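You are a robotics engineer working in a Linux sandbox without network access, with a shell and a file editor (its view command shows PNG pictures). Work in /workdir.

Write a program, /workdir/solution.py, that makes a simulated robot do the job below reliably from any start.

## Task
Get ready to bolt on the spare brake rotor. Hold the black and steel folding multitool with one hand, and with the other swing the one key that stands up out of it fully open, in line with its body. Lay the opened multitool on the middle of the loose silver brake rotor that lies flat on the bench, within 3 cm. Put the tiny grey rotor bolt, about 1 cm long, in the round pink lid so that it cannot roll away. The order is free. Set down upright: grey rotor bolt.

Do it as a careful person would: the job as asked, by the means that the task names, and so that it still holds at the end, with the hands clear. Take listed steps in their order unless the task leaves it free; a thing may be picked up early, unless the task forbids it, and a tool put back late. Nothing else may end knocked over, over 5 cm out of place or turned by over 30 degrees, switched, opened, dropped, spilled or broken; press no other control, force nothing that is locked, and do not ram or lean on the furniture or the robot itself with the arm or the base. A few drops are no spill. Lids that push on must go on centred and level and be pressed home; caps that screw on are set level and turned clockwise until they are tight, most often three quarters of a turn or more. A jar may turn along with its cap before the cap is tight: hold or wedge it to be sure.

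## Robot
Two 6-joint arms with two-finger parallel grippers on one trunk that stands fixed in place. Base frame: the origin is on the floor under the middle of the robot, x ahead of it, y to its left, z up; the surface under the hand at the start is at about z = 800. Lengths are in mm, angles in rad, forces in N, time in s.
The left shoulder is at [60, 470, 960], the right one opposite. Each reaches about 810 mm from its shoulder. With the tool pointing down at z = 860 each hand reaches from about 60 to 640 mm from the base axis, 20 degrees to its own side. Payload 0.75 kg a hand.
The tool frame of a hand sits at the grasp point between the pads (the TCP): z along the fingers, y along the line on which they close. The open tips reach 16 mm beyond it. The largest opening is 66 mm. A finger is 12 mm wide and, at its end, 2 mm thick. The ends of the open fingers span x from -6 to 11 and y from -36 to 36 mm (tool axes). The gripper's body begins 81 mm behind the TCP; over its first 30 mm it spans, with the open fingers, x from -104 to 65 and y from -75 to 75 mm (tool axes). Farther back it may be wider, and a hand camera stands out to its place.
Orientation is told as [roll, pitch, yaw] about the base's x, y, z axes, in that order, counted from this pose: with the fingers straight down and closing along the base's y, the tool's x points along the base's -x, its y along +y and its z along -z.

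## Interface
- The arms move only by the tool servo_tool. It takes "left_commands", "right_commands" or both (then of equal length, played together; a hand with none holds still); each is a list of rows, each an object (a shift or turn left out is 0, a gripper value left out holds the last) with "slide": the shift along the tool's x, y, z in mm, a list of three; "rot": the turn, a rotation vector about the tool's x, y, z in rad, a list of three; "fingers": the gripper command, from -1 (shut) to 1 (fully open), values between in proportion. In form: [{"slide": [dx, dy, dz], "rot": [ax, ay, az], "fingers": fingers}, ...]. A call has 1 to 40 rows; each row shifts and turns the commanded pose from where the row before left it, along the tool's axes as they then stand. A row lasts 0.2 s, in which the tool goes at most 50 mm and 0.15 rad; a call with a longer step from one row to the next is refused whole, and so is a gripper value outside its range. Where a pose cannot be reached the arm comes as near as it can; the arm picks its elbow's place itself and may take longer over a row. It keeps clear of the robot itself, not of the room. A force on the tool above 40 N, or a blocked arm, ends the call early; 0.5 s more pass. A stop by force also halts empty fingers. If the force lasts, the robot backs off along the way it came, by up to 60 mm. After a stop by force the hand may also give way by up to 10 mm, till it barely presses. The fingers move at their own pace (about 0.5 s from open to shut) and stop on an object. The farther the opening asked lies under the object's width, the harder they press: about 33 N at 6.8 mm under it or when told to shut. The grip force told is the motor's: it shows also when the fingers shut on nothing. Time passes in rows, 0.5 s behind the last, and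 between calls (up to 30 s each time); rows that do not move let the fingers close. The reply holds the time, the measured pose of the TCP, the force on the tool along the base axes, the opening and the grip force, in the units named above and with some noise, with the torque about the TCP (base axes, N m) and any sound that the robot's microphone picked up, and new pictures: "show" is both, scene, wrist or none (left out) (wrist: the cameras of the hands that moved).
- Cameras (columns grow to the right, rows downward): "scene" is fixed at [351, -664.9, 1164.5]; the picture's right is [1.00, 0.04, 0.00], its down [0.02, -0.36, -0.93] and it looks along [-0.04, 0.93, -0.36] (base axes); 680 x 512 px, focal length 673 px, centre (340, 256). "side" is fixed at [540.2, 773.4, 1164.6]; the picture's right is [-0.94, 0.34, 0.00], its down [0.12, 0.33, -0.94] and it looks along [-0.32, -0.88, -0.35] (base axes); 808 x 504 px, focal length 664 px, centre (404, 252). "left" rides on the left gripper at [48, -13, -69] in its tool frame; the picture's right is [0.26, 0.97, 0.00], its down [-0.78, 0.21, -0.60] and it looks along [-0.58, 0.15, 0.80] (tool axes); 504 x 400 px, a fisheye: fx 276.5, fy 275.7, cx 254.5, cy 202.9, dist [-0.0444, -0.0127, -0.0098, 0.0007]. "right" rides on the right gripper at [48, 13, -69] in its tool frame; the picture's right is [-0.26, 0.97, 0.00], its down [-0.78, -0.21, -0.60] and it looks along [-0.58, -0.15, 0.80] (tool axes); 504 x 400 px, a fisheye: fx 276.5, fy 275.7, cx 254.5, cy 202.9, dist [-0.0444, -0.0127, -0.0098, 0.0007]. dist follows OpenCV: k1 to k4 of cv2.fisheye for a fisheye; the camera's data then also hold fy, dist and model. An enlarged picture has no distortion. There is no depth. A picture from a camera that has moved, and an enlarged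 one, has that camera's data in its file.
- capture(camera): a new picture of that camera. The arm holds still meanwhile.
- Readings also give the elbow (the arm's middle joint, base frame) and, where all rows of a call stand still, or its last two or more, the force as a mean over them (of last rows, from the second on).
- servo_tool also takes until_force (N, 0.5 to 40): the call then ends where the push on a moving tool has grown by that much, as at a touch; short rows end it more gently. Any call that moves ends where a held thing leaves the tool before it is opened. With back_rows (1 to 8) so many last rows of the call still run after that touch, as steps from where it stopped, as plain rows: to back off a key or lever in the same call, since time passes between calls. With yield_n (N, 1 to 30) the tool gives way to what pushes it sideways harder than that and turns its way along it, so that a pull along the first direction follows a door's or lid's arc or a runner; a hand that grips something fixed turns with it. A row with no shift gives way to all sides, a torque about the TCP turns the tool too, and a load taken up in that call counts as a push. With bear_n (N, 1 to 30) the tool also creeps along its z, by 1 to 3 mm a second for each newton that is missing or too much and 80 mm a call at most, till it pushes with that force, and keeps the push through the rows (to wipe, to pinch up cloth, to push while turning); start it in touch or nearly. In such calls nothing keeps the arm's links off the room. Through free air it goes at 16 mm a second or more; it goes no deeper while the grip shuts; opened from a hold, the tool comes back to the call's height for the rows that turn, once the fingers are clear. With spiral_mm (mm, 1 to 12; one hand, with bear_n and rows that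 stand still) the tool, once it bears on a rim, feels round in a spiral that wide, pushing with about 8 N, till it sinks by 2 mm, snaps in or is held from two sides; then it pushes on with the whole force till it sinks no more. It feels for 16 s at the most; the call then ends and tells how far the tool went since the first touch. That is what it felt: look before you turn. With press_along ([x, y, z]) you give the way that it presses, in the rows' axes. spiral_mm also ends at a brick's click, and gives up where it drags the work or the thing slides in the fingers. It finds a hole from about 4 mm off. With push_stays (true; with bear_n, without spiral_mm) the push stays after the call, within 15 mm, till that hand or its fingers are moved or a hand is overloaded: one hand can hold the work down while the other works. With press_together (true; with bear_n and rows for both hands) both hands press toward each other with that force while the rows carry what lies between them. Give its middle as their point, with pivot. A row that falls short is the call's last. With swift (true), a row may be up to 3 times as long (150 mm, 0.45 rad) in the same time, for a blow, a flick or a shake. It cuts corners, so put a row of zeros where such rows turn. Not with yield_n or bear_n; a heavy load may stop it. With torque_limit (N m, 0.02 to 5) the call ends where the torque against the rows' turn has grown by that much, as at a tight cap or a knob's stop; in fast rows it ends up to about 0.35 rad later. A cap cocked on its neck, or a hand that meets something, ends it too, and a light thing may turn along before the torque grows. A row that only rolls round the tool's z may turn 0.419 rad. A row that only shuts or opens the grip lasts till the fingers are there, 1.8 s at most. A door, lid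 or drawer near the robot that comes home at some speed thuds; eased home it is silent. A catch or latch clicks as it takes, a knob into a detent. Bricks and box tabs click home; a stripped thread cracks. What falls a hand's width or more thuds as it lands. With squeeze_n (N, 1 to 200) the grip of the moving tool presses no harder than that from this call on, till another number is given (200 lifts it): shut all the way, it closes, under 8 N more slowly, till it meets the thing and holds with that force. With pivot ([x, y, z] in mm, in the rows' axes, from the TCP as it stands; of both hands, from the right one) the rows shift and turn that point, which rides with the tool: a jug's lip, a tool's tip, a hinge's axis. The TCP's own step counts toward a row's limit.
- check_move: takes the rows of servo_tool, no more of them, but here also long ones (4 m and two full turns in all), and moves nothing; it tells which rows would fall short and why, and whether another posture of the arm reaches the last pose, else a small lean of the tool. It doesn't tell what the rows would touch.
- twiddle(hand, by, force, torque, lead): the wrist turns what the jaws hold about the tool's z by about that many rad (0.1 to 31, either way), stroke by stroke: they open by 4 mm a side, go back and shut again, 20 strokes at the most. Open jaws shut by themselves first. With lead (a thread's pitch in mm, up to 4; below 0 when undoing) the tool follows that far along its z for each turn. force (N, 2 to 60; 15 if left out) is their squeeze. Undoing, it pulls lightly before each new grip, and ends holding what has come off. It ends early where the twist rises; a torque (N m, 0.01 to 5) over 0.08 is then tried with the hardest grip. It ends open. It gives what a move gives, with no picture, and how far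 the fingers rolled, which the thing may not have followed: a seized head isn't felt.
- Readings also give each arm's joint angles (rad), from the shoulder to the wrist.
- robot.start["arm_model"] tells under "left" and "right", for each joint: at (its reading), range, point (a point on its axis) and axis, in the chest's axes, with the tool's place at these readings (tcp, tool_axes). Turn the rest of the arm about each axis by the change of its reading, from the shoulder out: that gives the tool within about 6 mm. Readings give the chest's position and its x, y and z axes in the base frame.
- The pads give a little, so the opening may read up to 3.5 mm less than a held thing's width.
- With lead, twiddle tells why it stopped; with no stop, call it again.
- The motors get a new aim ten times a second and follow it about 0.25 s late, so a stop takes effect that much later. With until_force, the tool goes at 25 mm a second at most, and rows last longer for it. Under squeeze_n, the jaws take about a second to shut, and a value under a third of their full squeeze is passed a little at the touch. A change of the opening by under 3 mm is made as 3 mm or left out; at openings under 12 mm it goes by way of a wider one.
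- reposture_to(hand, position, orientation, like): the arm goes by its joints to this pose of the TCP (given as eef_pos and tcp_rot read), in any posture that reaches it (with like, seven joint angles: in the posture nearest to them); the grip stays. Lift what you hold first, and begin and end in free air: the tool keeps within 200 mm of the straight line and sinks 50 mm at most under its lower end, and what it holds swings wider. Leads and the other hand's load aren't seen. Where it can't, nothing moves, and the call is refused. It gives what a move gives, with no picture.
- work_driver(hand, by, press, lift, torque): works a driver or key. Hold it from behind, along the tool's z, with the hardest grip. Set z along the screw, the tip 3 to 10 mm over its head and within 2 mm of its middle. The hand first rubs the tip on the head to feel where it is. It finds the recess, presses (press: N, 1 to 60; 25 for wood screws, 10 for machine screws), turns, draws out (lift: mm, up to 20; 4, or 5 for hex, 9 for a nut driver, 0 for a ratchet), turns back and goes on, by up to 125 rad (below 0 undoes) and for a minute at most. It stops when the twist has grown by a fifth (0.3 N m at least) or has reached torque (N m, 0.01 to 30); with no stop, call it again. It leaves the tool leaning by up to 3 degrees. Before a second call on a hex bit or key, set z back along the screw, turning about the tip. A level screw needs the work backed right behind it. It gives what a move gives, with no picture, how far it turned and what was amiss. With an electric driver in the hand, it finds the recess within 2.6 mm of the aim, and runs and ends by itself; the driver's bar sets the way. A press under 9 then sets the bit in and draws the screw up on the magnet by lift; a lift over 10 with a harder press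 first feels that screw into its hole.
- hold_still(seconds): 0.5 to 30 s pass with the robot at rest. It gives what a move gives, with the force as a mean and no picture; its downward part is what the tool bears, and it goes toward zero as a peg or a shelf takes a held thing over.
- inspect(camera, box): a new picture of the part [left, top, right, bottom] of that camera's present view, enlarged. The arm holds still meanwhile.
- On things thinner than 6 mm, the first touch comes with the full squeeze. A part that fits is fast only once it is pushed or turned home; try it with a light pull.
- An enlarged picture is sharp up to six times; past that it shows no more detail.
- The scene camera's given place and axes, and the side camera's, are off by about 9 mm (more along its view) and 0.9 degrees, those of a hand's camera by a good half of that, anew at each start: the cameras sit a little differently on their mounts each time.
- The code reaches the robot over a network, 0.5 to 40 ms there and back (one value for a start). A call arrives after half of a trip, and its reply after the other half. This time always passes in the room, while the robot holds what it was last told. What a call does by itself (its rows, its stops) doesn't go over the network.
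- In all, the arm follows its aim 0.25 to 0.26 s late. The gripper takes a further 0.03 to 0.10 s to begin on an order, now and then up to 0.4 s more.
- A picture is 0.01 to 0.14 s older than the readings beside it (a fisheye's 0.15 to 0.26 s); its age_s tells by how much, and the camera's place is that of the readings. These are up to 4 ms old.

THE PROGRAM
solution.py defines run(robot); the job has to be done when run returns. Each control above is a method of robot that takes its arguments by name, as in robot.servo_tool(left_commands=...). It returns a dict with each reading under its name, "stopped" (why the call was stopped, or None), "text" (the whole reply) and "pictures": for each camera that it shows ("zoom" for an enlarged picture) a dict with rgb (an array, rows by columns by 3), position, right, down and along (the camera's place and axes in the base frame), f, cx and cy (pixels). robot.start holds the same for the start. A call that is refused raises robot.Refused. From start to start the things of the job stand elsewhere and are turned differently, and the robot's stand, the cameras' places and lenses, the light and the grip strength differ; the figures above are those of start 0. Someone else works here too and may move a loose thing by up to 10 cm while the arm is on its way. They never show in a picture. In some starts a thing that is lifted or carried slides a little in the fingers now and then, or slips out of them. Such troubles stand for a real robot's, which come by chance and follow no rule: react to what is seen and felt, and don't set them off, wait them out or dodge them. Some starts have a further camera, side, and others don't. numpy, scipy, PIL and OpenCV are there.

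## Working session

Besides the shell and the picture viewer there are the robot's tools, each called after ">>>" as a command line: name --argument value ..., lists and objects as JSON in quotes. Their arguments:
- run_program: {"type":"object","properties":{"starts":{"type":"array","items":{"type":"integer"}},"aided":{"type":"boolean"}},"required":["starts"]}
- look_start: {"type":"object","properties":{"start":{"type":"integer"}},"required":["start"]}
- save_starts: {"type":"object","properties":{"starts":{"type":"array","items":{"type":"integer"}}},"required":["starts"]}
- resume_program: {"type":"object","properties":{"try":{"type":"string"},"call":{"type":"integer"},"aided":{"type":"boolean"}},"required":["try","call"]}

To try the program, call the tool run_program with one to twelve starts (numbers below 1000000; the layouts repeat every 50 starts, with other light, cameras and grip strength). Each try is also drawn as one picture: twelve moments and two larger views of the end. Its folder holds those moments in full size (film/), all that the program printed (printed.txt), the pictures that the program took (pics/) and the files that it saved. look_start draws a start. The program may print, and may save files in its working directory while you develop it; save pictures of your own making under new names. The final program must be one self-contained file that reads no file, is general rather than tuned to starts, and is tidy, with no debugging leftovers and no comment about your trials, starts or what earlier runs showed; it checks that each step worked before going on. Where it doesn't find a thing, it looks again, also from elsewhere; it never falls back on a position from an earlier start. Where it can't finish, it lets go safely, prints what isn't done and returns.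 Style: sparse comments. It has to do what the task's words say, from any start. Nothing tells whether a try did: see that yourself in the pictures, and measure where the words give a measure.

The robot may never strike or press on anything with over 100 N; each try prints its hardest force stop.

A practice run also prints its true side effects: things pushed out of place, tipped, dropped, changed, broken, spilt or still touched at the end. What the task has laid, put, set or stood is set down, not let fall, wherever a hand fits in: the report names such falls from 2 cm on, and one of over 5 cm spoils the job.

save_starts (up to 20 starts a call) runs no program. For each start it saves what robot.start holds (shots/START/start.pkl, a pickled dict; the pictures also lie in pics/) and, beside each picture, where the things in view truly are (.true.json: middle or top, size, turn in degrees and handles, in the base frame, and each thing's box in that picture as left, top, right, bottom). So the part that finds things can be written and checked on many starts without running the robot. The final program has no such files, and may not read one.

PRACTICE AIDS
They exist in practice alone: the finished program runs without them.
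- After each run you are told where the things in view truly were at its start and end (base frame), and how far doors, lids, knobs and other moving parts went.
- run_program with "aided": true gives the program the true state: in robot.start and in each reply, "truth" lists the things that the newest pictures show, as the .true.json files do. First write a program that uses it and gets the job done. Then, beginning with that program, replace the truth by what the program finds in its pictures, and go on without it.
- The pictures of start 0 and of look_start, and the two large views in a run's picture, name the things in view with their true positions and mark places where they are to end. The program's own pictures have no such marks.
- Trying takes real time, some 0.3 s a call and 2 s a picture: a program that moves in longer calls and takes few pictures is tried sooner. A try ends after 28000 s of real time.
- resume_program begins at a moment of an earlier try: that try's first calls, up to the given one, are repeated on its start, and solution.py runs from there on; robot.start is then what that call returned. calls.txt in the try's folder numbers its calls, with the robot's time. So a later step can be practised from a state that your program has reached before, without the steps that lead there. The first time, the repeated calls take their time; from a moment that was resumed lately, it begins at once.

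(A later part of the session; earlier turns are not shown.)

View /workdir/v/a.png

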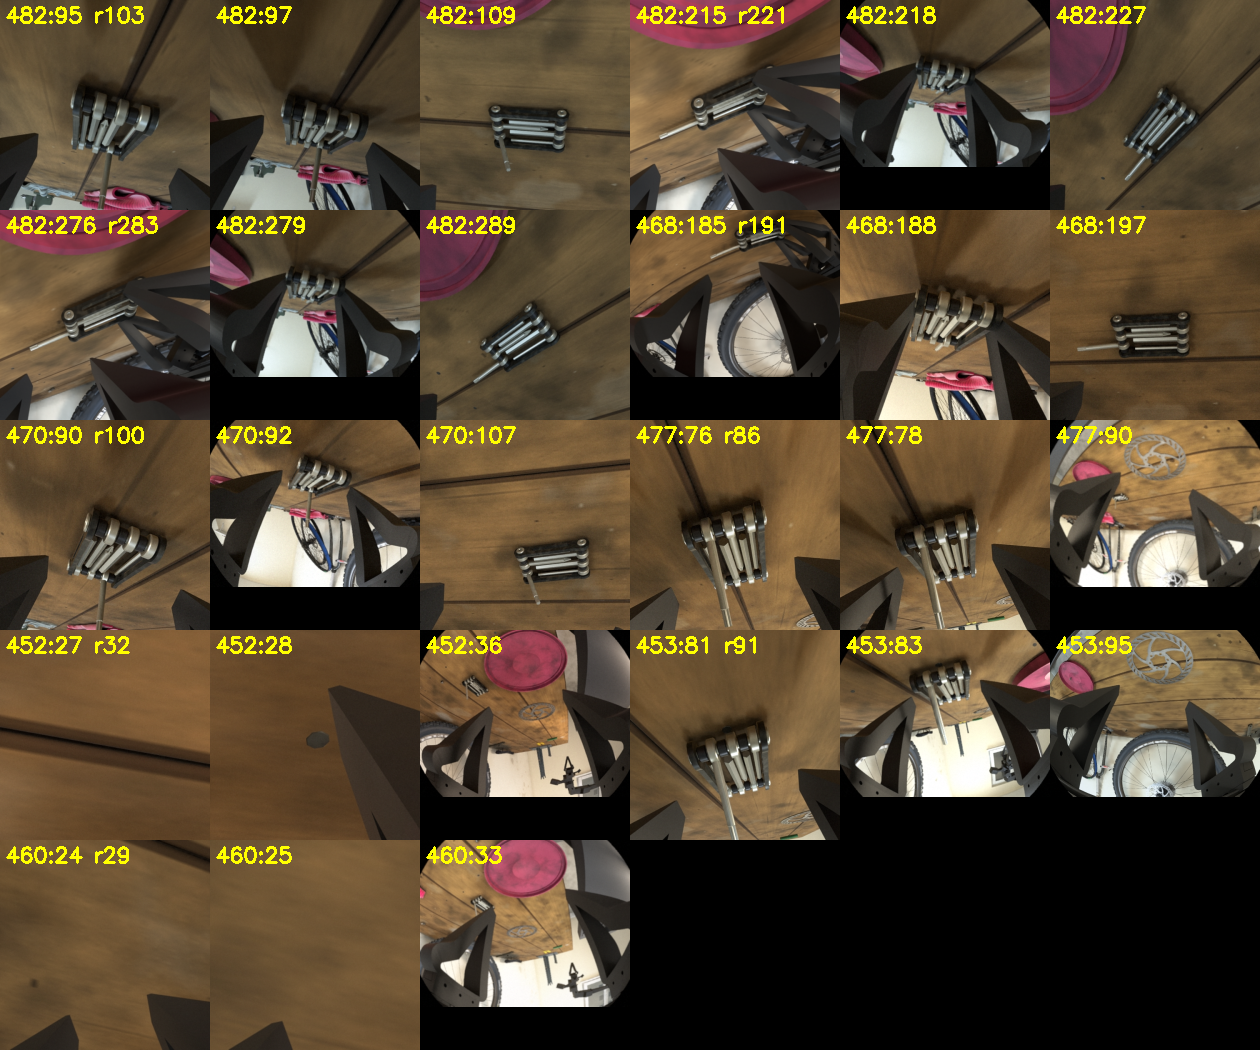

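>>> run_program --starts '[483,485,486,487,488,489,491]'

```text
start 483: the program ran to its end; ended at 350 s after 222 calls; force stops 0; side effects: none; picture: runs/053_start483/film.png
truly, at the start (base frame, mm): folding multitool middle [542.0, -84.0, 807.0], turned -90.0 degrees; star key middle [550.0, -110.0, 821.0], turned to 70.0 degrees (shut 0.0, open 180.0); slotted brake rotor middle [336.0, 210.0, 801.0], turned -27.0 degrees; spare bolt middle [446.0, -181.0, 805.0], turned -2.0 degrees; pink lid top [329.0, -19.0, 802.0], turned -90.0 degrees; pink tub lid middle [329.0, -19.0, 806.0], turned -90.0 degrees; three millimetre key middle [528.0, -103.0, 807.0], turned to -0.0 degrees (shut 0.0, open 180.0); cross-head key middle [539.0, -102.0, 807.0], turned to -0.0 degrees (shut 0.0, open 180.0); four millimetre key middle [534.0, -69.0, 807.0], turned to -0.0 degrees (shut 0.0, open 180.0); five millimetre key middle [545.0, -72.0, 807.0], turned to -0.0 degrees (shut 0.0, open 180.0); thinnest hex key middle [555.0, -63.0, 807.0], turned to -0.0 degrees (shut 0.0, open 180.0); pink rag middle [624.0, -374.0, 816.0], its own corners [[625.0, -224.0, 803.0], [603.0, -474.0, 803.0], [605.0, -517.0, 806.0], [737.0, -309.0, 808.0]], 38% lying open
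truly, at the end (base frame, mm): folding multitool middle [337.0, 218.0, 809.0], turned -94.0 degrees; star key middle [342.0, 172.0, 809.0], turned to 180.0 degrees (shut 0.0, open 180.0); slotted brake rotor middle [336.0, 210.0, 801.0], turned -26.0 degrees; spare bolt middle [319.0, -36.0, 807.0], turned 17.0 degrees; pink lid top [329.0, -19.0, 802.0], turned -90.0 degrees; four millimetre key middle [331.0, 234.0, 809.0], turned to -0.0 degrees (shut 0.0, open 180.0); thinnest hex key middle [353.0, 238.0, 809.0], turned to -0.0 degrees (shut 0.0, open 180.0); five millimetre key middle [341.0, 230.0, 809.0], turned to -0.0 degrees (shut 0.0, open 180.0); three millimetre key middle [322.0, 200.0, 809.0], turned to -0.0 degrees (shut 0.0, open 180.0); cross-head key middle [333.0, 200.0, 809.0], turned to -0.0 degrees (shut 0.0, open 180.0); pink rag middle [624.0, -374.0, 816.0], its own corners [[625.0, -224.0, 803.0], [603.0, -474.0, 803.0], [605.0, -517.0, 806.0], [737.0, -309.0, 808.0]], 38% lying open; grey shop towel middle [379.0, -750.0, 806.0], its own corners [[238.0, -599.0, 805.0], [252.0, -896.0, 803.0], [507.0, -901.0, 807.0], [518.0, -603.0, 803.0]], 89% lying open; pink tub lid middle [329.0, -19.0, 806.0], turned -90.0 degrees
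truly, parts that move: star key turns from 0 (shut) to 180 (open) degrees: 70 at the start, 70 to 180 on the way, 180 at the end; three millimetre key turns from 0 (shut) to 180 (open) degrees: -0 at the start, -0 to -0 on the way, -0 at the end; cross-head key turns from 0 (shut) to 180 (open) degrees: -0 at the start, -0 to -0 on the way, -0 at the end; four millimetre key turns from 0 (shut) to 180 (open) degrees: -0 at the start, -0 to -0 on the way, -0 at the end; five millimetre key turns from 0 (shut) to 180 (open) degrees: -0 at the start, -0 to -0 on the way, -0 at the end; thinnest hex key turns from 0 (shut) to 180 (open) degrees: -0 at the start, -0 to -0 on the way, -0 at the end; pliers handle turns from 0 (shut) to 32 (open) degrees: 0 at the start, 0 to 0 on the way, 0 at the end

start 485: the program ran to its end; ended at 388 s after 254 calls; force stops 0; side effects: none; picture: runs/053_start485/film.png
truly, at the start (base frame, mm): folding multitool middle [510.0, 168.0, 807.0], turned -90.0 degrees; star key middle [518.0, 142.0, 821.0], turned to 70.0 degrees (shut 0.0, open 180.0); slotted brake rotor middle [349.0, 277.0, 801.0], turned 84.0 degrees; spare bolt middle [462.0, -259.0, 805.0], turned 96.0 degrees; pink lid top [352.0, 78.0, 802.0], turned 91.0 degrees; pink tub lid middle [352.0, 78.0, 806.0], turned 91.0 degrees; four millimetre key middle [502.0, 183.0, 807.0], turned to -0.0 degrees (shut 0.0, open 180.0); three millimetre key middle [497.0, 149.0, 807.0], turned to -0.0 degrees (shut 0.0, open 180.0); five millimetre key middle [513.0, 181.0, 807.0], turned to -0.0 degrees (shut 0.0, open 180.0); thinnest hex key middle [523.0, 190.0, 807.0], turned to -0.0 degrees (shut 0.0, open 180.0); cross-head key middle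 [507.0, 150.0, 807.0], turned to -0.0 degrees (shut 0.0, open 180.0)
truly, at the end (base frame, mm): folding multitool middle [350.0, 287.0, 809.0], turned -93.0 degrees; star key middle [355.0, 241.0, 809.0], turned to 180.0 degrees (shut 0.0, open 180.0); slotted brake rotor middle [349.0, 277.0, 801.0], turned 84.0 degrees; spare bolt middle [331.0, 39.0, 807.0], turned 160.0 degrees; pink lid top [352.0, 78.0, 802.0], turned 91.0 degrees; four millimetre key middle [343.0, 303.0, 809.0], turned to -0.0 degrees (shut 0.0, open 180.0); five millimetre key middle [353.0, 299.0, 809.0], turned to -0.0 degrees (shut 0.0, open 180.0); thinnest hex key middle [365.0, 308.0, 809.0], turned to -0.0 degrees (shut 0.0, open 180.0); three millimetre key middle [335.0, 269.0, 809.0], turned to -0.0 degrees (shut 0.0, open 180.0); cross-head key middle [346.0, 270.0, 809.0], turned to -0.0 degrees (shut 0.0, open 180.0); pink tub lid middle [352.0, 78.0, 806.0], turned 91.0 degrees; grey shop towel middle [429.0, -750.0, 806.0], its own corners [[288.0, -599.0, 805.0], [302.0, -896.0, 803.0], [557.0, -900.0, 807.0], [568.0, -603.0, 803.0]], 89% lying open; pink rag middle [674.0, -374.0, 816.0], its own corners [[675.0, -223.0, 803.0], [653.0, -474.0, 803.0], [656.0, -517.0, 806.0], [787.0, -308.0, 808.0]], 38% lying open
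truly, parts that move: star key turns from 0 (shut) to 180 (open) degrees: 70 at the start, 69.9 to 180 on the way, 180 at the end; four millimetre key turns from 0 (shut) to 180 (open) degrees: -0 at the start, -0 to -0 on the way, -0 at the end; three millimetre key turns from 0 (shut) to 180 (open) degrees: -0 at the start, -0 to -0 on the way, -0 at the end; five millimetre key turns from 0 (shut) to 180 (open) degrees: -0 at the start, -0 to -0 on the way, -0 at the end; thinnest hex key turns from 0 (shut) to 180 (open) degrees: -0 at the start, -0 to -0 on the way, -0 at the end; cross-head key turns from 0 (shut) to 180 (open) degrees: -0 at the start, -0 to -0 on the way, -0 at the end; pliers handle turns from 0 (shut) to 32 (open) degrees: 0 at the start, 0 to 0 on the way, 0 at the end

start 486: the program ran to its end; ended at 504 s after 322 calls; force stops 0; side effects: none; picture: runs/053_start486/film.png
truly, at the start (base frame, mm): folding multitool middle [532.0, -66.0, 807.0], turned -90.0 degrees; star key middle [540.0, -92.0, 821.0], turned to 70.0 degrees (shut 0.0, open 180.0); slotted brake rotor middle [377.0, 248.0, 801.0], turned -177.0 degrees; spare bolt middle [417.0, -168.0, 805.0], turned 163.0 degrees; pink lid top [323.0, 18.0, 802.0], turned 70.0 degrees; pink tub lid middle [323.0, 18.0, 806.0], turned 70.0 degrees; three millimetre key middle [518.0, -85.0, 807.0], turned to -0.0 degrees (shut 0.0, open 180.0); cross-head key middle [529.0, -84.0, 807.0], turned to -0.0 degrees (shut 0.0, open 180.0); four millimetre key middle [524.0, -51.0, 807.0], turned to -0.0 degrees (shut 0.0, open 180.0); five millimetre key middle [535.0, -54.0, 807.0], turned to -0.0 degrees (shut 0.0, open 180.0); thinnest hex key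 middle [545.0, -45.0, 807.0], turned to -0.0 degrees (shut 0.0, open 180.0); pink rag middle [624.0, -374.0, 816.0], its own corners [[625.0, -224.0, 803.0], [603.0, -474.0, 803.0], [605.0, -517.0, 806.0], [737.0, -309.0, 808.0]], 38% lying open
truly, at the end (base frame, mm): folding multitool middle [380.0, 258.0, 809.0], turned -94.0 degrees; star key middle [385.0, 212.0, 809.0], turned to 180.0 degrees (shut 0.0, open 180.0); slotted brake rotor middle [377.0, 248.0, 801.0], turned -177.0 degrees; spare bolt middle [313.0, -1.0, 807.0], turned -176.0 degrees; pink lid top [323.0, 18.0, 802.0], turned 70.0 degrees; four millimetre key middle [373.0, 274.0, 809.0], turned to -0.0 degrees (shut 0.0, open 180.0); five millimetre key middle [383.0, 270.0, 809.0], turned to -0.0 degrees (shut 0.0, open 180.0); thinnest hex key middle [395.0, 278.0, 809.0], turned to -0.0 degrees (shut 0.0, open 180.0); three millimetre key middle [365.0, 240.0, 809.0], turned to -0.0 degrees (shut 0.0, open 180.0); cross-head key middle [376.0, 240.0, 809.0], turned to -0.0 degrees (shut 0.0, open 180.0); pink rag middle [624.0, -374.0, 816.0], its own corners [[625.0, -224.0, 803.0], [603.0, -474.0, 803.0], [605.0, -517.0, 806.0], [737.0, -309.0, 808.0]], 38% lying open; grey shop towel middle [379.0, -750.0, 806.0], its own corners [[238.0, -599.0, 805.0], [252.0, -896.0, 803.0], [507.0, -901.0, 807.0], [518.0, -603.0, 803.0]], 89% lying open; pink tub lid middle [323.0, 18.0, 806.0], turned 70.0 degrees
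truly, parts that move: star key turns from 0 (shut) to 180 (open) degrees: 70 at the start, 69.8 to 180 on the way, 180 at the end; three millimetre key turns from 0 (shut) to 180 (open) degrees: -0 at the start, -0 to -0 on the way, -0 at the end; cross-head key turns from 0 (shut) to 180 (open) degrees: -0 at the start, -0 to -0 on the way, -0 at the end; four millimetre key turns from 0 (shut) to 180 (open) degrees: -0 at the start, -0 to -0 on the way, -0 at the end; five millimetre key turns from 0 (shut) to 180 (open) degrees: -0 at the start, -0 to -0 on the way, -0 at the end; thinnest hex key turns from 0 (shut) to 180 (open) degrees: -0 at the start, -0 to -0 on the way, -0 at the end; pliers handle turns from 0 (shut) to 32 (open) degrees: 0 at the start, 0 to 0 on the way, 0 at the end; inner race turns from 0 (shut) to 360 (open) degrees: 0 at the start, 0 to 0 on the way, 0 at the end

start 487: the program ran to its end; ended at 359 s after 235 calls; force stops 0; side effects: none; picture: runs/053_start487/film.png
truly, at the start (base frame, mm): folding multitool middle [534.0, -76.0, 807.0], turned -90.0 degrees; star key middle [542.0, -102.0, 821.0], turned to 70.0 degrees (shut 0.0, open 180.0); slotted brake rotor middle [326.0, 130.0, 801.0], turned 84.0 degrees; spare bolt middle [363.0, -259.0, 805.0], turned -103.0 degrees; pink lid top [334.0, -126.0, 802.0], turned -99.0 degrees; pink tub lid middle [334.0, -126.0, 806.0], turned -99.0 degrees; three millimetre key middle [520.0, -95.0, 807.0], turned to -0.0 degrees (shut 0.0, open 180.0); cross-head key middle [531.0, -94.0, 807.0], turned to -0.0 degrees (shut 0.0, open 180.0); four millimetre key middle [526.0, -61.0, 807.0], turned to -0.0 degrees (shut 0.0, open 180.0); five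 millimetre key middle [537.0, -64.0, 807.0], turned to -0.0 degrees (shut 0.0, open 180.0); thinnest hex key middle [547.0, -55.0, 807.0], turned to -0.0 degrees (shut 0.0, open 180.0); pink rag middle [624.0, -424.0, 816.0], its own corners [[625.0, -274.0, 803.0], [603.0, -524.0, 803.0], [605.0, -567.0, 806.0], [737.0, -359.0, 808.0]], 38% lying open
truly, at the end (base frame, mm): folding multitool middle [329.0, 135.0, 809.0], turned -103.0 degrees; star key middle [327.0, 89.0, 809.0], turned to 180.0 degrees (shut 0.0, open 180.0); slotted brake rotor middle [326.0, 130.0, 801.0], turned 85.0 degrees; spare bolt middle [321.0, -142.0, 807.0], turned -70.0 degrees; pink lid top [334.0, -126.0, 802.0], turned -99.0 degrees; four millimetre key middle [324.0, 152.0, 809.0], turned to -0.0 degrees (shut 0.0, open 180.0); thinnest hex key middle [347.0, 153.0, 809.0], turned to -0.0 degrees (shut 0.0, open 180.0); five millimetre key middle [334.0, 147.0, 809.0], turned to -0.0 degrees (shut 0.0, open 180.0); three millimetre key middle [312.0, 119.0, 809.0], turned to -0.0 degrees (shut 0.0, open 180.0); cross-head key middle [323.0, 119.0, 809.0], turned to -0.0 degrees (shut 0.0, open 180.0); pink tub lid middle [334.0, -126.0, 806.0], turned -99.0 degrees; pink rag middle [624.0, -424.0, 816.0], its own corners [[625.0, -274.0, 803.0], [603.0, -524.0, 803.0], [605.0, -567.0, 806.0], [737.0, -359.0, 808.0]], 38% lying open; green star driver middle [380.0, 829.0, 806.0], turned -90.0 degrees
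truly, parts that move: star key turns from 0 (shut) to 180 (open) degrees: 70 at the start, 70 to 180 on the way, 180 at the end; three millimetre key turns from 0 (shut) to 180 (open) degrees: -0 at the start, -0 to -0 on the way, -0 at the end; cross-head key turns from 0 (shut) to 180 (open) degrees: -0 at the start, -0 to -0 on the way, -0 at the end; four millimetre key turns from 0 (shut) to 180 (open) degrees: -0 at the start, -0 to -0 on the way, -0 at the end; five millimetre key turns from 0 (shut) to 180 (open) degrees: -0 at the start, -0 to -0 on the way, -0 at the end; thinnest hex key turns from 0 (shut) to 180 (open) degrees: -0 at the start, -0 to -0 on the way, -0 at the end; pliers handle turns from 0 (shut) to 32 (open) degrees: 0 at the start, 0 to 0 on the way, 0 at the end

start 488: the program ran to its end; ended at 367 s after 234 calls; force stops 0; side effects: none; picture: runs/053_start488/film.png
truly, at the start (base frame, mm): folding multitool middle [477.0, 65.0, 807.0], turned -90.0 degrees; star key middle [485.0, 39.0, 821.0], turned to 70.0 degrees (shut 0.0, open 180.0); slotted brake rotor middle [309.0, 247.0, 801.0], turned -157.0 degrees; spare bolt middle [468.0, -109.0, 805.0], turned 30.0 degrees; pink lid top [310.0, -132.0, 802.0], turned -80.0 degrees; pink tub lid middle [310.0, -132.0, 806.0], turned -80.0 degrees; three millimetre key middle [464.0, 46.0, 807.0], turned to -0.0 degrees (shut 0.0, open 180.0); cross-head key middle [474.0, 47.0, 807.0], turned to -0.0 degrees (shut 0.0, open 180.0); four millimetre key middle [469.0, 80.0, 807.0], turned to -0.0 degrees (shut 0.0, open 180.0); five millimetre key middle [480.0, 78.0, 807.0], turned to -0.0 degrees (shut 0.0, open 180.0); thinnest hex key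 middle [491.0, 87.0, 807.0], turned to -0.0 degrees (shut 0.0, open 180.0); pink rag middle [624.0, -424.0, 816.0], its own corners [[625.0, -274.0, 803.0], [603.0, -524.0, 803.0], [605.0, -567.0, 806.0], [737.0, -359.0, 808.0]], 38% lying open
truly, at the end (base frame, mm): folding multitool middle [312.0, 254.0, 809.0], turned -101.0 degrees; star key middle [311.0, 208.0, 809.0], turned to 180.0 degrees (shut 0.0, open 180.0); slotted brake rotor middle [309.0, 247.0, 801.0], turned -157.0 degrees; spare bolt middle [297.0, -147.0, 807.0], turned -18.0 degrees; pink lid top [310.0, -132.0, 802.0], turned -80.0 degrees; four millimetre key middle [307.0, 271.0, 809.0], turned to -0.0 degrees (shut 0.0, open 180.0); thinnest hex key middle [330.0, 273.0, 809.0], turned to -0.0 degrees (shut 0.0, open 180.0); five millimetre key middle [317.0, 266.0, 809.0], turned to -0.0 degrees (shut 0.0, open 180.0); three millimetre key middle [295.0, 238.0, 809.0], turned to -0.0 degrees (shut 0.0, open 180.0); cross-head key middle [306.0, 238.0, 809.0], turned to -0.0 degrees (shut 0.0, open 180.0); pink tub lid middle [310.0, -132.0, 806.0], turned -80.0 degrees; pink rag middle [624.0, -424.0, 816.0], its own corners [[625.0, -274.0, 803.0], [603.0, -524.0, 803.0], [605.0, -567.0, 806.0], [737.0, -359.0, 808.0]], 38% lying open; green star driver middle [380.0, 829.0, 806.0], turned -90.0 degrees
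truly, parts that move: star key turns from 0 (shut) to 180 (open) degrees: 70 at the start, 70 to 180 on the way, 180 at the end; three millimetre key turns from 0 (shut) to 180 (open) degrees: -0 at the start, -0 to -0 on the way, -0 at the end; cross-head key turns from 0 (shut) to 180 (open) degrees: -0 at the start, -0 to -0 on the way, -0 at the end; four millimetre key turns from 0 (shut) to 180 (open) degrees: -0 at the start, -0 to -0 on the way, -0 at the end; five millimetre key turns from 0 (shut) to 180 (open) degrees: -0 at the start, -0 to -0 on the way, -0 at the end; thinnest hex key turns from 0 (shut) to 180 (open) degrees: -0 at the start, -0 to -0 on the way, -0 at the end; pliers handle turns from 0 (shut) to 32 (open) degrees: 0 at the start, 0 to 0 on the way, 0 at the end

start 489: the program ran to its end; ended at 368 s after 247 calls; force stops 0; side effects: none; picture: runs/053_start489/film.png
truly, at the start (base frame, mm): folding multitool middle [594.0, -173.0, 807.0], turned -90.0 degrees; star key middle [602.0, -199.0, 821.0], turned to 70.0 degrees (shut 0.0, open 180.0); slotted brake rotor middle [461.0, 240.0, 801.0], turned 114.0 degrees; spare bolt middle [505.0, -157.0, 805.0], turned -8.0 degrees; pink lid top [355.0, -35.0, 802.0], turned -2.0 degrees; pink tub lid middle [355.0, -35.0, 806.0], turned -2.0 degrees; three millimetre key middle [580.0, -192.0, 807.0], turned to -0.0 degrees (shut 0.0, open 180.0); cross-head key middle [591.0, -191.0, 807.0], turned to -0.0 degrees (shut 0.0, open 180.0); four millimetre key middle [586.0, -158.0, 807.0], turned to -0.0 degrees (shut 0.0, open 180.0); five millimetre key middle [597.0, -161.0, 807.0], turned to -0.0 degrees (shut 0.0, open 180.0); thinnest hex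 key middle [607.0, -152.0, 807.0], turned to -0.0 degrees (shut 0.0, open 180.0)
truly, at the end (base frame, mm): folding multitool middle [463.0, 246.0, 809.0], turned -90.0 degrees; star key middle [471.0, 200.0, 809.0], turned to 180.0 degrees (shut 0.0, open 180.0); slotted brake rotor middle [461.0, 240.0, 801.0], turned 114.0 degrees; spare bolt middle [344.0, -52.0, 807.0], turned 13.0 degrees; pink lid top [355.0, -35.0, 802.0], turned -2.0 degrees; four millimetre key middle [455.0, 261.0, 809.0], turned to -0.0 degrees (shut 0.0, open 180.0); five millimetre key middle [466.0, 259.0, 809.0], turned to -0.0 degrees (shut 0.0, open 180.0); thinnest hex key middle [476.0, 267.0, 809.0], turned to -0.0 degrees (shut 0.0, open 180.0); three millimetre key middle [449.0, 227.0, 809.0], turned to -0.0 degrees (shut 0.0, open 180.0); cross-head key middle [460.0, 228.0, 809.0], turned to -0.0 degrees (shut 0.0, open 180.0); green star driver middle [430.0, 779.0, 806.0], turned -90.0 degrees; pink tub lid middle [355.0, -35.0, 806.0], turned -2.0 degrees; pink rag middle [674.0, -474.0, 816.0], its own corners [[675.0, -324.0, 803.0], [653.0, -574.0, 803.0], [655.0, -617.0, 806.0], [787.0, -409.0, 808.0]], 38% lying open
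truly, parts that move: star key turns from 0 (shut) to 180 (open) degrees: 70 at the start, 70 to 180 on the way, 180 at the end; three millimetre key turns from 0 (shut) to 180 (open) degrees: -0 at the start, -0 to -0 on the way, -0 at the end; cross-head key turns from 0 (shut) to 180 (open) degrees: -0 at the start, -0 to -0 on the way, -0 at the end; four millimetre key turns from 0 (shut) to 180 (open) degrees: -0 at the start, -0 to -0 on the way, -0 at the end; five millimetre key turns from 0 (shut) to 180 (open) degrees: -0 at the start, -0 to -0 on the way, -0 at the end; thinnest hex key turns from 0 (shut) to 180 (open) degrees: -0 at the start, -0 to -0 on the way, -0 at the end; pliers handle turns from 0 (shut) to 32 (open) degrees: 0 at the start, 0 to 0 on the way, 0 at the end

start 491: the program ran to its end; ended at 348 s after 228 calls; force stops 0; side effects: none; picture: runs/053_start491/film.png
truly, at the start (base frame, mm): folding multitool middle [536.0, -59.0, 807.0], turned -90.0 degrees; star key middle [544.0, -85.0, 821.0], turned to 70.0 degrees (shut 0.0, open 180.0); slotted brake rotor middle [391.0, 223.0, 801.0], turned 65.0 degrees; spare bolt middle [482.0, -285.0, 805.0], turned -93.0 degrees; pink lid top [364.0, -144.0, 802.0], turned 98.0 degrees; pink tub lid middle [364.0, -144.0, 806.0], turned 98.0 degrees; three millimetre key middle [522.0, -78.0, 807.0], turned to -0.0 degrees (shut 0.0, open 180.0); cross-head key middle [533.0, -77.0, 807.0], turned to -0.0 degrees (shut 0.0, open 180.0); pink rag middle [674.0, -374.0, 816.0], its own corners [[675.0, -224.0, 803.0], [653.0, -474.0, 803.0], [655.0, -517.0, 806.0], [787.0, -309.0, 808.0]], 38% lying open; four millimetre key middle [528.0, -44.0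, 807.0], turned to -0.0 degrees (shut 0.0, open 180.0); five millimetre key middle [539.0, -47.0, 807.0], turned to -0.0 degrees (shut 0.0, open 180.0); thinnest hex key middle [549.0, -38.0, 807.0], turned to -0.0 degrees (shut 0.0, open 180.0); chalk stub middle [733.0, -505.0, 805.0], turned -78.0 degrees; combination pliers middle [811.0, -307.0, 805.0], turned -173.0 degrees; pliers handle middle [807.0, -325.0, 805.0], turned to 0.0 degrees (shut 0.0, open 32.0)
truly, at the end (base frame, mm): folding multitool middle [393.0, 229.0, 809.0], turned -85.0 degrees; star key middle [404.0, 184.0, 809.0], turned to 180.0 degrees (shut 0.0, open 180.0); slotted brake rotor middle [391.0, 223.0, 801.0], turned 65.0 degrees; spare bolt middle [349.0, -160.0, 807.0], turned -69.0 degrees; pink lid top [364.0, -144.0, 802.0], turned 98.0 degrees; four millimetre key middle [383.0, 244.0, 809.0], turned to -0.0 degrees (shut 0.0, open 180.0); thinnest hex key middle [404.0, 252.0, 809.0], turned to -0.0 degrees (shut 0.0, open 180.0); five millimetre key middle [394.0, 242.0, 809.0], turned to -0.0 degrees (shut 0.0, open 180.0); three millimetre key middle [381.0, 209.0, 809.0], turned to -0.0 degrees (shut 0.0, open 180.0); cross-head key middle [391.0, 211.0, 809.0], turned to -0.0 degrees (shut 0.0, open 180.0); pink tub lid middle [364.0, -144.0, 806.0], turned 98.0 degrees; grey shop towel middle [429.0, -750.0, 806.0], its own corners [[288.0, -599.0, 805.0], [302.0, -896.0, 803.0], [557.0, -901.0, 807.0], [568.0, -603.0, 803.0]], 89% lying open; pink rag middle [674.0, -374.0, 816.0], its own corners [[675.0, -224.0, 803.0], [653.0, -474.0, 803.0], [655.0, -517.0, 806.0], [787.0, -309.0, 808.0]], 38% lying open
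truly, parts that move: star key turns from 0 (shut) to 180 (open) degrees: 70 at the start, 70 to 180 on the way, 180 at the end; three millimetre key turns from 0 (shut) to 180 (open) degrees: -0 at the start, -0 to -0 on the way, -0 at the end; cross-head key turns from 0 (shut) to 180 (open) degrees: -0 at the start, -0 to -0 on the way, -0 at the end; four millimetre key turns from 0 (shut) to 180 (open) degrees: -0 at the start, -0 to -0 on the way, -0 at the end; five millimetre key turns from 0 (shut) to 180 (open) degrees: -0 at the start, -0 to -0 on the way, -0 at the end; thinnest hex key turns from 0 (shut) to 180 (open) degrees: -0 at the start, -0 to -0 on the way, -0 at the end; pliers handle turns from 0 (shut) to 32 (open) degrees: 0 at the start, 0 to 0 on the way, 0 at the end
```

>>> run_program --starts '[492,493,494,495,497,498,499]'

```text
start 492: the program ran to its end; ended at 342 s after 236 calls; force stops 0; side effects: none; picture: runs/054_start492/film.png
truly, at the start (base frame, mm): folding multitool middle [565.0, -50.0, 807.0], turned -90.0 degrees; star key middle [573.0, -76.0, 821.0], turned to 70.0 degrees (shut 0.0, open 180.0); slotted brake rotor middle [521.0, 231.0, 801.0], turned 170.0 degrees; spare bolt middle [494.0, -260.0, 805.0], turned 149.0 degrees; pink lid top [377.0, -110.0, 802.0], turned -70.0 degrees; pink tub lid middle [377.0, -110.0, 806.0], turned -70.0 degrees; three millimetre key middle [551.0, -69.0, 807.0], turned to -0.0 degrees (shut 0.0, open 180.0); cross-head key middle [562.0, -68.0, 807.0], turned to -0.0 degrees (shut 0.0, open 180.0); pink rag middle [674.0, -424.0, 816.0], its own corners [[675.0, -274.0, 803.0], [653.0, -524.0, 803.0], [655.0, -567.0, 806.0], [787.0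, -359.0, 808.0]], 38% lying open; four millimetre key middle [557.0, -35.0, 807.0], turned to -0.0 degrees (shut 0.0, open 180.0); five millimetre key middle [568.0, -38.0, 807.0], turned to -0.0 degrees (shut 0.0, open 180.0); thinnest hex key middle [578.0, -29.0, 807.0], turned to -0.0 degrees (shut 0.0, open 180.0); combination pliers middle [811.0, -357.0, 805.0], turned -173.0 degrees; pliers handle middle [807.0, -375.0, 805.0], turned to 0.0 degrees (shut 0.0, open 32.0)
truly, at the end (base frame, mm): folding multitool middle [522.0, 236.0, 809.0], turned -89.0 degrees; star key middle [531.0, 191.0, 809.0], turned to 180.0 degrees (shut 0.0, open 180.0); slotted brake rotor middle [521.0, 231.0, 801.0], turned 170.0 degrees; spare bolt middle [364.0, -125.0, 807.0], turned 172.0 degrees; pink lid top [377.0, -110.0, 802.0], turned -70.0 degrees; four millimetre key middle [514.0, 252.0, 809.0], turned to -0.0 degrees (shut 0.0, open 180.0); five millimetre key middle [525.0, 249.0, 809.0], turned to -0.0 degrees (shut 0.0, open 180.0); thinnest hex key middle [535.0, 258.0, 809.0], turned to -0.0 degrees (shut 0.0, open 180.0); three millimetre key middle [509.0, 217.0, 809.0], turned to -0.0 degrees (shut 0.0, open 180.0); cross-head key middle [520.0, 219.0, 809.0], turned to -0.0 degrees (shut 0.0, open 180.0); pink tub lid middle [377.0, -110.0, 806.0], turned -70.0 degrees; pink rag middle [674.0, -424.0, 816.0], its own corners [[675.0, -274.0, 803.0], [653.0, -524.0, 803.0], [655.0, -567.0, 806.0], [787.0, -359.0, 808.0]], 38% lying open; green star driver middle [430.0, 829.0, 806.0], turned -90.0 degrees
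truly, parts that move: star key turns from 0 (shut) to 180 (open) degrees: 70 at the start, 70 to 180 on the way, 180 at the end; three millimetre key turns from 0 (shut) to 180 (open) degrees: -0 at the start, -0 to -0 on the way, -0 at the end; cross-head key turns from 0 (shut) to 180 (open) degrees: -0 at the start, -0 to -0 on the way, -0 at the end; four millimetre key turns from 0 (shut) to 180 (open) degrees: -0 at the start, -0 to -0 on the way, -0 at the end; five millimetre key turns from 0 (shut) to 180 (open) degrees: -0 at the start, -0 to -0 on the way, -0 at the end; thinnest hex key turns from 0 (shut) to 180 (open) degrees: -0 at the start, -0 to -0 on the way, -0 at the end; pliers handle turns from 0 (shut) to 32 (open) degrees: 0 at the start, 0 to 0 on the way, 0 at the end

start 493: the program ran to its end; ended at 331 s after 221 calls; force stops 0; side effects: none; picture: runs/054_start493/film.png
truly, at the start (base frame, mm): folding multitool middle [558.0, 34.0, 807.0], turned -90.0 degrees; star key middle [566.0, 8.0, 821.0], turned to 70.0 degrees (shut 0.0, open 180.0); slotted brake rotor middle [362.0, 120.0, 801.0], turned -19.0 degrees; spare bolt middle [536.0, -183.0, 805.0], turned -51.0 degrees; pink lid top [367.0, -212.0, 802.0], turned -84.0 degrees; four millimetre key middle [550.0, 49.0, 807.0], turned to -0.0 degrees (shut 0.0, open 180.0); five millimetre key middle [561.0, 46.0, 807.0], turned to -0.0 degrees (shut 0.0, open 180.0); three millimetre key middle [545.0, 15.0, 807.0], turned to -0.0 degrees (shut 0.0, open 180.0); thinnest hex key middle [572.0, 55.0, 807.0], turned to -0.0 degrees (shut 0.0, open 180.0); cross-head key middle [555.0, 16.0, 807.0], turned to -0.0 degrees (shut 0.0, open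 180.0); pink tub lid middle [367.0, -212.0, 806.0], turned -84.0 degrees
truly, at the end (base frame, mm): folding multitool middle [364.0, 124.0, 809.0], turned -99.0 degrees; star key middle [365.0, 78.0, 809.0], turned to 180.0 degrees (shut 0.0, open 180.0); slotted brake rotor middle [362.0, 120.0, 801.0], turned -19.0 degrees; spare bolt middle [350.0, -225.0, 807.0], turned -86.0 degrees; pink lid top [367.0, -212.0, 802.0], turned -84.0 degrees; pink tub lid middle [367.0, -212.0, 806.0], turned -84.0 degrees; four millimetre key middle [359.0, 140.0, 809.0], turned to -0.0 degrees (shut 0.0, open 180.0); thinnest hex key middle [381.0, 143.0, 809.0], turned to -0.0 degrees (shut 0.0, open 180.0); five millimetre key middle [369.0, 136.0, 809.0], turned to -0.0 degrees (shut 0.0, open 180.0); three millimetre key middle [348.0, 107.0, 809.0], turned to -0.0 degrees (shut 0.0, open 180.0); cross-head key middle [359.0, 107.0, 809.0], turned to -0.0 degrees (shut 0.0, open 180.0); green star driver middle [430.0, 779.0, 806.0], turned -90.0 degrees; pink rag middle [674.0, -474.0, 816.0], its own corners [[675.0, -324.0, 803.0], [653.0, -574.0, 803.0], [655.0, -617.0, 806.0], [787.0, -409.0, 808.0]], 38% lying open
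truly, parts that move: star key turns from 0 (shut) to 180 (open) degrees: 70 at the start, 70 to 180 on the way, 180 at the end; four millimetre key turns from 0 (shut) to 180 (open) degrees: -0 at the start, -0 to -0 on the way, -0 at the end; five millimetre key turns from 0 (shut) to 180 (open) degrees: -0 at the start, -0 to -0 on the way, -0 at the end; three millimetre key turns from 0 (shut) to 180 (open) degrees: -0 at the start, -0 to -0 on the way, -0 at the end; thinnest hex key turns from 0 (shut) to 180 (open) degrees: -0 at the start, -0 to -0 on the way, -0 at the end; cross-head key turns from 0 (shut) to 180 (open) degrees: -0 at the start, -0 to -0 on the way, -0 at the end

start 494: the program ran to its end; ended at 344 s after 223 calls; force stops 0; side effects: none; picture: runs/054_start494/film.png
truly, at the start (base frame, mm): folding multitool middle [487.0, -59.0, 807.0], turned -90.0 degrees; star key middle [495.0, -85.0, 821.0], turned to 70.0 degrees (shut 0.0, open 180.0); slotted brake rotor middle [369.0, 255.0, 801.0], turned -112.0 degrees; spare bolt middle [362.0, -337.0, 805.0], turned 125.0 degrees; pink lid top [318.0, -156.0, 802.0], turned 18.0 degrees; pink tub lid middle [318.0, -156.0, 806.0], turned 18.0 degrees; three millimetre key middle [473.0, -78.0, 807.0], turned to -0.0 degrees (shut 0.0, open 180.0); cross-head key middle [484.0, -77.0, 807.0], turned to -0.0 degrees (shut 0.0, open 180.0); four millimetre key middle [479.0, -44.0, 807.0], turned to -0.0 degrees (shut 0.0, open 180.0); five millimetre key middle [490.0, -46.0, 807.0], turned to -0.0 degrees (shut 0.0, open 180.0); thinnest hex key middle [500.0, -37.0, 807.0], turned to -0.0 degrees (shut 0.0, open 180.0); pink rag middle [624.0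, -474.0, 816.0], its own corners [[625.0, -324.0, 803.0], [603.0, -574.0, 803.0], [605.0, -617.0, 806.0], [737.0, -409.0, 808.0]], 38% lying open
truly, at the end (base frame, mm): folding multitool middle [371.0, 261.0, 809.0], turned -90.0 degrees; star key middle [378.0, 215.0, 809.0], turned to 180.0 degrees (shut 0.0, open 180.0); slotted brake rotor middle [369.0, 255.0, 801.0], turned -112.0 degrees; spare bolt middle [305.0, -176.0, 807.0], turned -31.0 degrees; pink lid top [318.0, -156.0, 802.0], turned 18.0 degrees; four millimetre key middle [363.0, 276.0, 809.0], turned to -0.0 degrees (shut 0.0, open 180.0); five millimetre key middle [373.0, 274.0, 809.0], turned to -0.0 degrees (shut 0.0, open 180.0); thinnest hex key middle [384.0, 283.0, 809.0], turned to -0.0 degrees (shut 0.0, open 180.0); three millimetre key middle [357.0, 242.0, 809.0], turned to -0.0 degrees (shut 0.0, open 180.0); cross-head key middle [368.0, 243.0, 809.0], turned to -0.0 degrees (shut 0.0, open 180.0); pink tub lid middle [318.0, -156.0, 806.0], turned 18.0 degrees; green star driver middle [380.0, 779.0, 806.0], turned -90.0 degrees; pink rag middle [624.0, -474.0, 816.0], its own corners [[625.0, -324.0, 803.0], [603.0, -574.0, 803.0], [605.0, -617.0, 806.0], [737.0, -409.0, 808.0]], 38% lying open
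truly, parts that move: star key turns from 0 (shut) to 180 (open) degrees: 70 at the start, 70 to 180 on the way, 180 at the end; three millimetre key turns from 0 (shut) to 180 (open) degrees: -0 at the start, -0 to -0 on the way, -0 at the end; cross-head key turns from 0 (shut) to 180 (open) degrees: -0 at the start, -0 to -0 on the way, -0 at the end; four millimetre key turns from 0 (shut) to 180 (open) degrees: -0 at the start, -0 to -0 on the way, -0 at the end; five millimetre key turns from 0 (shut) to 180 (open) degrees: -0 at the start, -0 to -0 on the way, -0 at the end; thinnest hex key turns from 0 (shut) to 180 (open) degrees: -0 at the start, -0 to -0 on the way, -0 at the end; pliers handle turns from 0 (shut) to 32 (open) degrees: 0 at the start, 0 to 0 on the way, 0 at the end

start 495: the program ran to its end; ended at 324 s after 211 calls; force stops 0; side effects: none; picture: runs/054_start495/film.png
truly, at the start (base frame, mm): folding multitool middle [522.0, 18.0, 807.0], turned -90.0 degrees; star key middle [530.0, -8.0, 821.0], turned to 70.0 degrees (shut 0.0, open 180.0); slotted brake rotor middle [437.0, 229.0, 801.0], turned 178.0 degrees; spare bolt middle [450.0, -375.0, 805.0], turned -53.0 degrees; pink lid top [348.0, -107.0, 802.0], turned -122.0 degrees; pink tub lid middle [348.0, -107.0, 806.0], turned -122.0 degrees; four millimetre key middle [514.0, 33.0, 807.0], turned to -0.0 degrees (shut 0.0, open 180.0); three millimetre key middle [509.0, -1.0, 807.0], turned to -0.0 degrees (shut 0.0, open 180.0); five millimetre key middle [525.0, 31.0, 807.0], turned to -0.0 degrees (shut 0.0, open 180.0); cross-head key middle [519.0, 0.0, 807.0], turned to -0.0 degrees (shut 0.0, open 180.0); thinnest hex key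 middle [535.0, 40.0, 807.0], turned to -0.0 degrees (shut 0.0, open 180.0)
truly, at the end (base frame, mm): folding multitool middle [438.0, 235.0, 809.0], turned -93.0 degrees; star key middle [444.0, 189.0, 809.0], turned to 180.0 degrees (shut 0.0, open 180.0); slotted brake rotor middle [437.0, 229.0, 801.0], turned 178.0 degrees; spare bolt middle [336.0, -127.0, 807.0], turned 31.0 degrees; pink lid top [348.0, -114.0, 802.0], turned -122.0 degrees; four millimetre key middle [431.0, 251.0, 809.0], turned to -0.0 degrees (shut 0.0, open 180.0); five millimetre key middle [442.0, 248.0, 809.0], turned to -0.0 degrees (shut 0.0, open 180.0); thinnest hex key middle [453.0, 256.0, 809.0], turned to -0.0 degrees (shut 0.0, open 180.0); three millimetre key middle [424.0, 217.0, 809.0], turned to -0.0 degrees (shut 0.0, open 180.0); cross-head key middle [435.0, 218.0, 809.0], turned to -0.0 degrees (shut 0.0, open 180.0); pink tub lid middle [348.0, -114.0, 806.0], turned -122.0 degrees; green star driver middle [380.0, 779.0, 806.0], turned -90.0 degrees; pink rag middle [624.0, -474.0, 816.0], its own corners [[625.0, -323.0, 803.0], [603.0, -574.0, 803.0], [606.0, -617.0, 806.0], [737.0, -408.0, 808.0]], 38% lying open
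truly, parts that move: star key turns from 0 (shut) to 180 (open) degrees: 70 at the start, 70 to 180 on the way, 180 at the end; four millimetre key turns from 0 (shut) to 180 (open) degrees: -0 at the start, -0 to -0 on the way, -0 at the end; three millimetre key turns from 0 (shut) to 180 (open) degrees: -0 at the start, -0 to -0 on the way, -0 at the end; five millimetre key turns from 0 (shut) to 180 (open) degrees: -0 at the start, -0 to -0 on the way, -0 at the end; cross-head key turns from 0 (shut) to 180 (open) degrees: -0 at the start, -0 to -0 on the way, -0 at the end; thinnest hex key turns from 0 (shut) to 180 (open) degrees: -0 at the start, -0 to -0 on the way, -0 at the end; pliers handle turns from 0 (shut) to 32 (open) degrees: 0 at the start, 0 to 0 on the way, 0 at the end; mountain bike axle turns from 0 (shut) to 360 (open) degrees: -0 at the start, -0 to -0 on the way, -0 at the end

start 497: the program ran to its end; ended at 349 s after 230 calls; force stops 0; side effects: none; picture: runs/054_start497/film.png
truly, at the start (base frame, mm): folding multitool middle [483.0, 128.0, 807.0], turned -90.0 degrees; star key middle [491.0, 102.0, 821.0], turned to 70.0 degrees (shut 0.0, open 180.0); slotted brake rotor middle [325.0, 176.0, 801.0], turned 19.0 degrees; spare bolt middle [508.0, -198.0, 805.0], turned 152.0 degrees; pink lid top [304.0, -139.0, 802.0], turned -88.0 degrees; four millimetre key middle [475.0, 143.0, 807.0], turned to -0.0 degrees (shut 0.0, open 180.0); five millimetre key middle [486.0, 141.0, 807.0], turned to -0.0 degrees (shut 0.0, open 180.0); thinnest hex key middle [497.0, 150.0, 807.0], turned to -0.0 degrees (shut 0.0, open 180.0); three millimetre key middle [470.0, 109.0, 807.0], turned to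 -0.0 degrees (shut 0.0, open 180.0); cross-head key middle [480.0, 110.0, 807.0], turned to -0.0 degrees (shut 0.0, open 180.0); pink tub lid middle [304.0, -139.0, 806.0], turned -88.0 degrees
truly, at the end (base frame, mm): folding multitool middle [328.0, 181.0, 809.0], turned -106.0 degrees; star key middle [324.0, 135.0, 809.0], turned to 180.0 degrees (shut 0.0, open 180.0); slotted brake rotor middle [325.0, 176.0, 801.0], turned 19.0 degrees; spare bolt middle [291.0, -155.0, 807.0], turned 129.0 degrees; pink lid top [304.0, -139.0, 802.0], turned -88.0 degrees; four millimetre key middle [325.0, 198.0, 809.0], turned to -0.0 degrees (shut 0.0, open 180.0); thinnest hex key middle [347.0, 198.0, 809.0], turned to -0.0 degrees (shut 0.0, open 180.0); five millimetre key middle [334.0, 193.0, 809.0], turned to -0.0 degrees (shut 0.0, open 180.0); three millimetre key middle [310.0, 166.0, 809.0], turned to -0.0 degrees (shut 0.0, open 180.0); cross-head key middle [321.0, 165.0, 809.0], turned to -0.0 degrees (shut 0.0, open 180.0); pink tub lid middle [304.0, -139.0, 806.0], turned -88.0 degrees; pink rag middle [624.0, -424.0, 816.0], its own corners [[625.0, -274.0, 803.0], [603.0, -524.0, 803.0], [605.0, -567.0, 806.0], [737.0, -359.0, 808.0]], 38% lying open; green star driver middle [380.0, 829.0, 806.0], turned -90.0 degrees
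truly, parts that move: star key turns from 0 (shut) to 180 (open) degrees: 70 at the start, 70 to 180 on the way, 180 at the end; four millimetre key turns from 0 (shut) to 180 (open) degrees: -0 at the start, -0 to -0 on the way, -0 at the end; five millimetre key turns from 0 (shut) to 180 (open) degrees: -0 at the start, -0 to -0 on the way, -0 at the end; thinnest hex key turns from 0 (shut) to 180 (open) degrees: -0 at the start, -0 to -0 on the way, -0 at the end; three millimetre key turns from 0 (shut) to 180 (open) degrees: -0 at the start, -0 to -0 on the way, -0 at the end; cross-head key turns from 0 (shut) to 180 (open) degrees: -0 at the start, -0 to -0 on the way, -0 at the end; pliers handle turns from 0 (shut) to 32 (open) degrees: 0 at the start, 0 to 0 on the way, 0 at the end

start 498: the program ran to its end; ended at 334 s after 220 calls; force stops 0; side effects: none; picture: runs/054_start498/film.png
truly, at the start (base frame, mm): folding multitool middle [470.0, -138.0, 807.0], turned -90.0 degrees; star key middle [478.0, -164.0, 821.0], turned to 70.0 degrees (shut 0.0, open 180.0); slotted brake rotor middle [352.0, 253.0, 801.0], turned 70.0 degrees; spare bolt middle [453.0, -286.0, 805.0], turned -75.0 degrees; pink lid top [340.0, -80.0, 802.0], turned -90.0 degrees; pink tub lid middle [340.0, -80.0, 806.0], turned -90.0 degrees; four millimetre key middle [462.0, -123.0, 807.0], turned to -0.0 degrees (shut 0.0, open 180.0); thinnest hex key middle [483.0, -116.0, 807.0], turned to -0.0 degrees (shut 0.0, open 180.0); five millimetre key middle [473.0, -125.0, 807.0], turned to -0.0 degrees (shut 0.0, open 180.0); three millimetre key middle [457.0, -157.0, 807.0], turned to -0.0 degrees (shut 0.0, open 180.0); cross-head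 key middle [467.0, -156.0, 807.0], turned to -0.0 degrees (shut 0.0, open 180.0); pink rag middle [624.0, -424.0, 816.0], its own corners [[625.0, -273.0, 803.0], [603.0, -524.0, 803.0], [606.0, -567.0, 806.0], [737.0, -358.0, 808.0]], 38% lying open; combination pliers middle [761.0, -357.0, 805.0], turned -173.0 degrees; pliers handle middle [758.0, -375.0, 805.0], turned to 0.0 degrees (shut 0.0, open 32.0); chalk stub middle [683.0, -555.0, 805.0], turned -78.0 degrees; headset top cap middle [763.0, -445.0, 803.0], turned -90.0 degrees
truly, at the end (base frame, mm): folding multitool middle [354.0, 260.0, 809.0], turned -87.0 degrees; star key middle [364.0, 215.0, 809.0], turned to 180.0 degrees (shut 0.0, open 180.0); slotted brake rotor middle [352.0, 253.0, 801.0], turned 71.0 degrees; spare bolt middle [330.0, -97.0, 807.0], turned -46.0 degrees; pink lid top [340.0, -80.0, 802.0], turned -90.0 degrees; four millimetre key middle [345.0, 275.0, 809.0], turned to -0.0 degrees (shut 0.0, open 180.0); thinnest hex key middle [366.0, 282.0, 809.0], turned to -0.0 degrees (shut 0.0, open 180.0); five millimetre key middle [356.0, 273.0, 809.0], turned to -0.0 degrees (shut 0.0, open 180.0); three millimetre key middle [341.0, 240.0, 809.0], turned to -0.0 degrees (shut 0.0, open 180.0); cross-head key middle [352.0, 242.0, 809.0], turned to -0.0 degrees (shut 0.0, open 180.0); pink rag middle [624.0, -424.0, 816.0], its own corners [[625.0, -273.0, 803.0], [603.0, -524.0, 803.0], [606.0, -567.0, 806.0], [737.0, -358.0, 808.0]], 38% lying open; pink tub lid middle [340.0, -80.0, 806.0], turned -90.0 degrees; green star driver middle [380.0, 829.0, 806.0], turned -90.0 degrees
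truly, parts that move: star key turns from 0 (shut) to 180 (open) degrees: 70 at the start, 70 to 180 on the way, 180 at the end; four millimetre key turns from 0 (shut) to 180 (open) degrees: -0 at the start, -0 to -0 on the way, -0 at the end; thinnest hex key turns from 0 (shut) to 180 (open) degrees: -0 at the start, -0 to -0 on the way, -0 at the end; five millimetre key turns from 0 (shut) to 180 (open) degrees: -0 at the start, -0 to -0 on the way, -0 at the end; three millimetre key turns from 0 (shut) to 180 (open) degrees: -0 at the start, -0 to -0 on the way, -0 at the end; cross-head key turns from 0 (shut) to 180 (open) degrees: -0 at the start, -0 to -0 on the way, -0 at the end; pliers handle turns from 0 (shut) to 32 (open) degrees: 0 at the start, 0 to 0 on the way, 0 at the end

start 499: the program ran to its end; ended at 295 s after 199 calls; force stops 0; side effects: none; picture: runs/054_start499/film.png
truly, at the start (base frame, mm): folding multitool middle [438.0, 24.0, 807.0], turned -90.0 degrees; star key middle [446.0, -2.0, 821.0], turned to 70.0 degrees (shut 0.0, open 180.0); slotted brake rotor middle [397.0, 172.0, 801.0], turned -161.0 degrees; spare bolt middle [498.0, -157.0, 805.0], turned -140.0 degrees; pink lid top [321.0, -135.0, 802.0], turned -94.0 degrees; pink tub lid middle [321.0, -135.0, 806.0], turned -94.0 degrees; four millimetre key middle [430.0, 39.0, 807.0], turned to -0.0 degrees (shut 0.0, open 180.0); five millimetre key middle [441.0, 37.0, 807.0], turned to -0.0 degrees (shut 0.0, open 180.0); thinnest hex key middle [451.0, 46.0, 807.0], turned to -0.0 degrees (shut 0.0, open 180.0); three millimetre key middle [425.0, 5.0, 807.0], turned to -0.0 degrees (shut 0.0, open 180.0); cross-head key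 middle [435.0, 6.0, 807.0], turned to -0.0 degrees (shut 0.0, open 180.0)
truly, at the end (base frame, mm): folding multitool middle [398.0, 178.0, 809.0], turned -90.0 degrees; star key middle [407.0, 132.0, 809.0], turned to 180.0 degrees (shut 0.0, open 180.0); slotted brake rotor middle [397.0, 172.0, 801.0], turned -161.0 degrees; spare bolt middle [308.0, -150.0, 807.0], turned -154.0 degrees; pink lid top [322.0, -134.0, 802.0], turned -94.0 degrees; four millimetre key middle [390.0, 194.0, 809.0], turned to -0.0 degrees (shut 0.0, open 180.0); thinnest hex key middle [412.0, 200.0, 809.0], turned to -0.0 degrees (shut 0.0, open 180.0); five millimetre key middle [401.0, 191.0, 809.0], turned to -0.0 degrees (shut 0.0, open 180.0); three millimetre key middle [385.0, 159.0, 809.0], turned to -0.0 degrees (shut 0.0, open 180.0); cross-head key middle [396.0, 161.0, 809.0], turned to -0.0 degrees (shut 0.0, open 180.0); pink tub lid middle [322.0, -134.0, 806.0], turned -94.0 degrees; pink rag middle [624.0, -424.0, 816.0], its own corners [[625.0, -273.0, 803.0], [603.0, -524.0, 803.0], [606.0, -567.0, 806.0], [737.0, -358.0, 808.0]], 38% lying open; green star driver middle [380.0, 829.0, 806.0], turned -90.0 degrees
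truly, parts that move: star key turns from 0 (shut) to 180 (open) degrees: 70 at the start, 70 to 180 on the way, 180 at the end; four millimetre key turns from 0 (shut) to 180 (open) degrees: -0 at the start, -0 to -0 on the way, -0 at the end; five millimetre key turns from 0 (shut) to 180 (open) degrees: -0 at the start, -0 to -0 on the way, -0 at the end; thinnest hex key turns from 0 (shut) to 180 (open) degrees: -0 at the start, -0 to -0 on the way, -0 at the end; three millimetre key turns from 0 (shut) to 180 (open) degrees: -0 at the start, -0 to -0 on the way, -0 at the end; cross-head key turns from 0 (shut) to 180 (open) degrees: -0 at the start, -0 to -0 on the way, -0 at the end; pliers handle turns from 0 (shut) to 32 (open) degrees: 0 at the start, 0 to 0 on the way, 0 at the end
```

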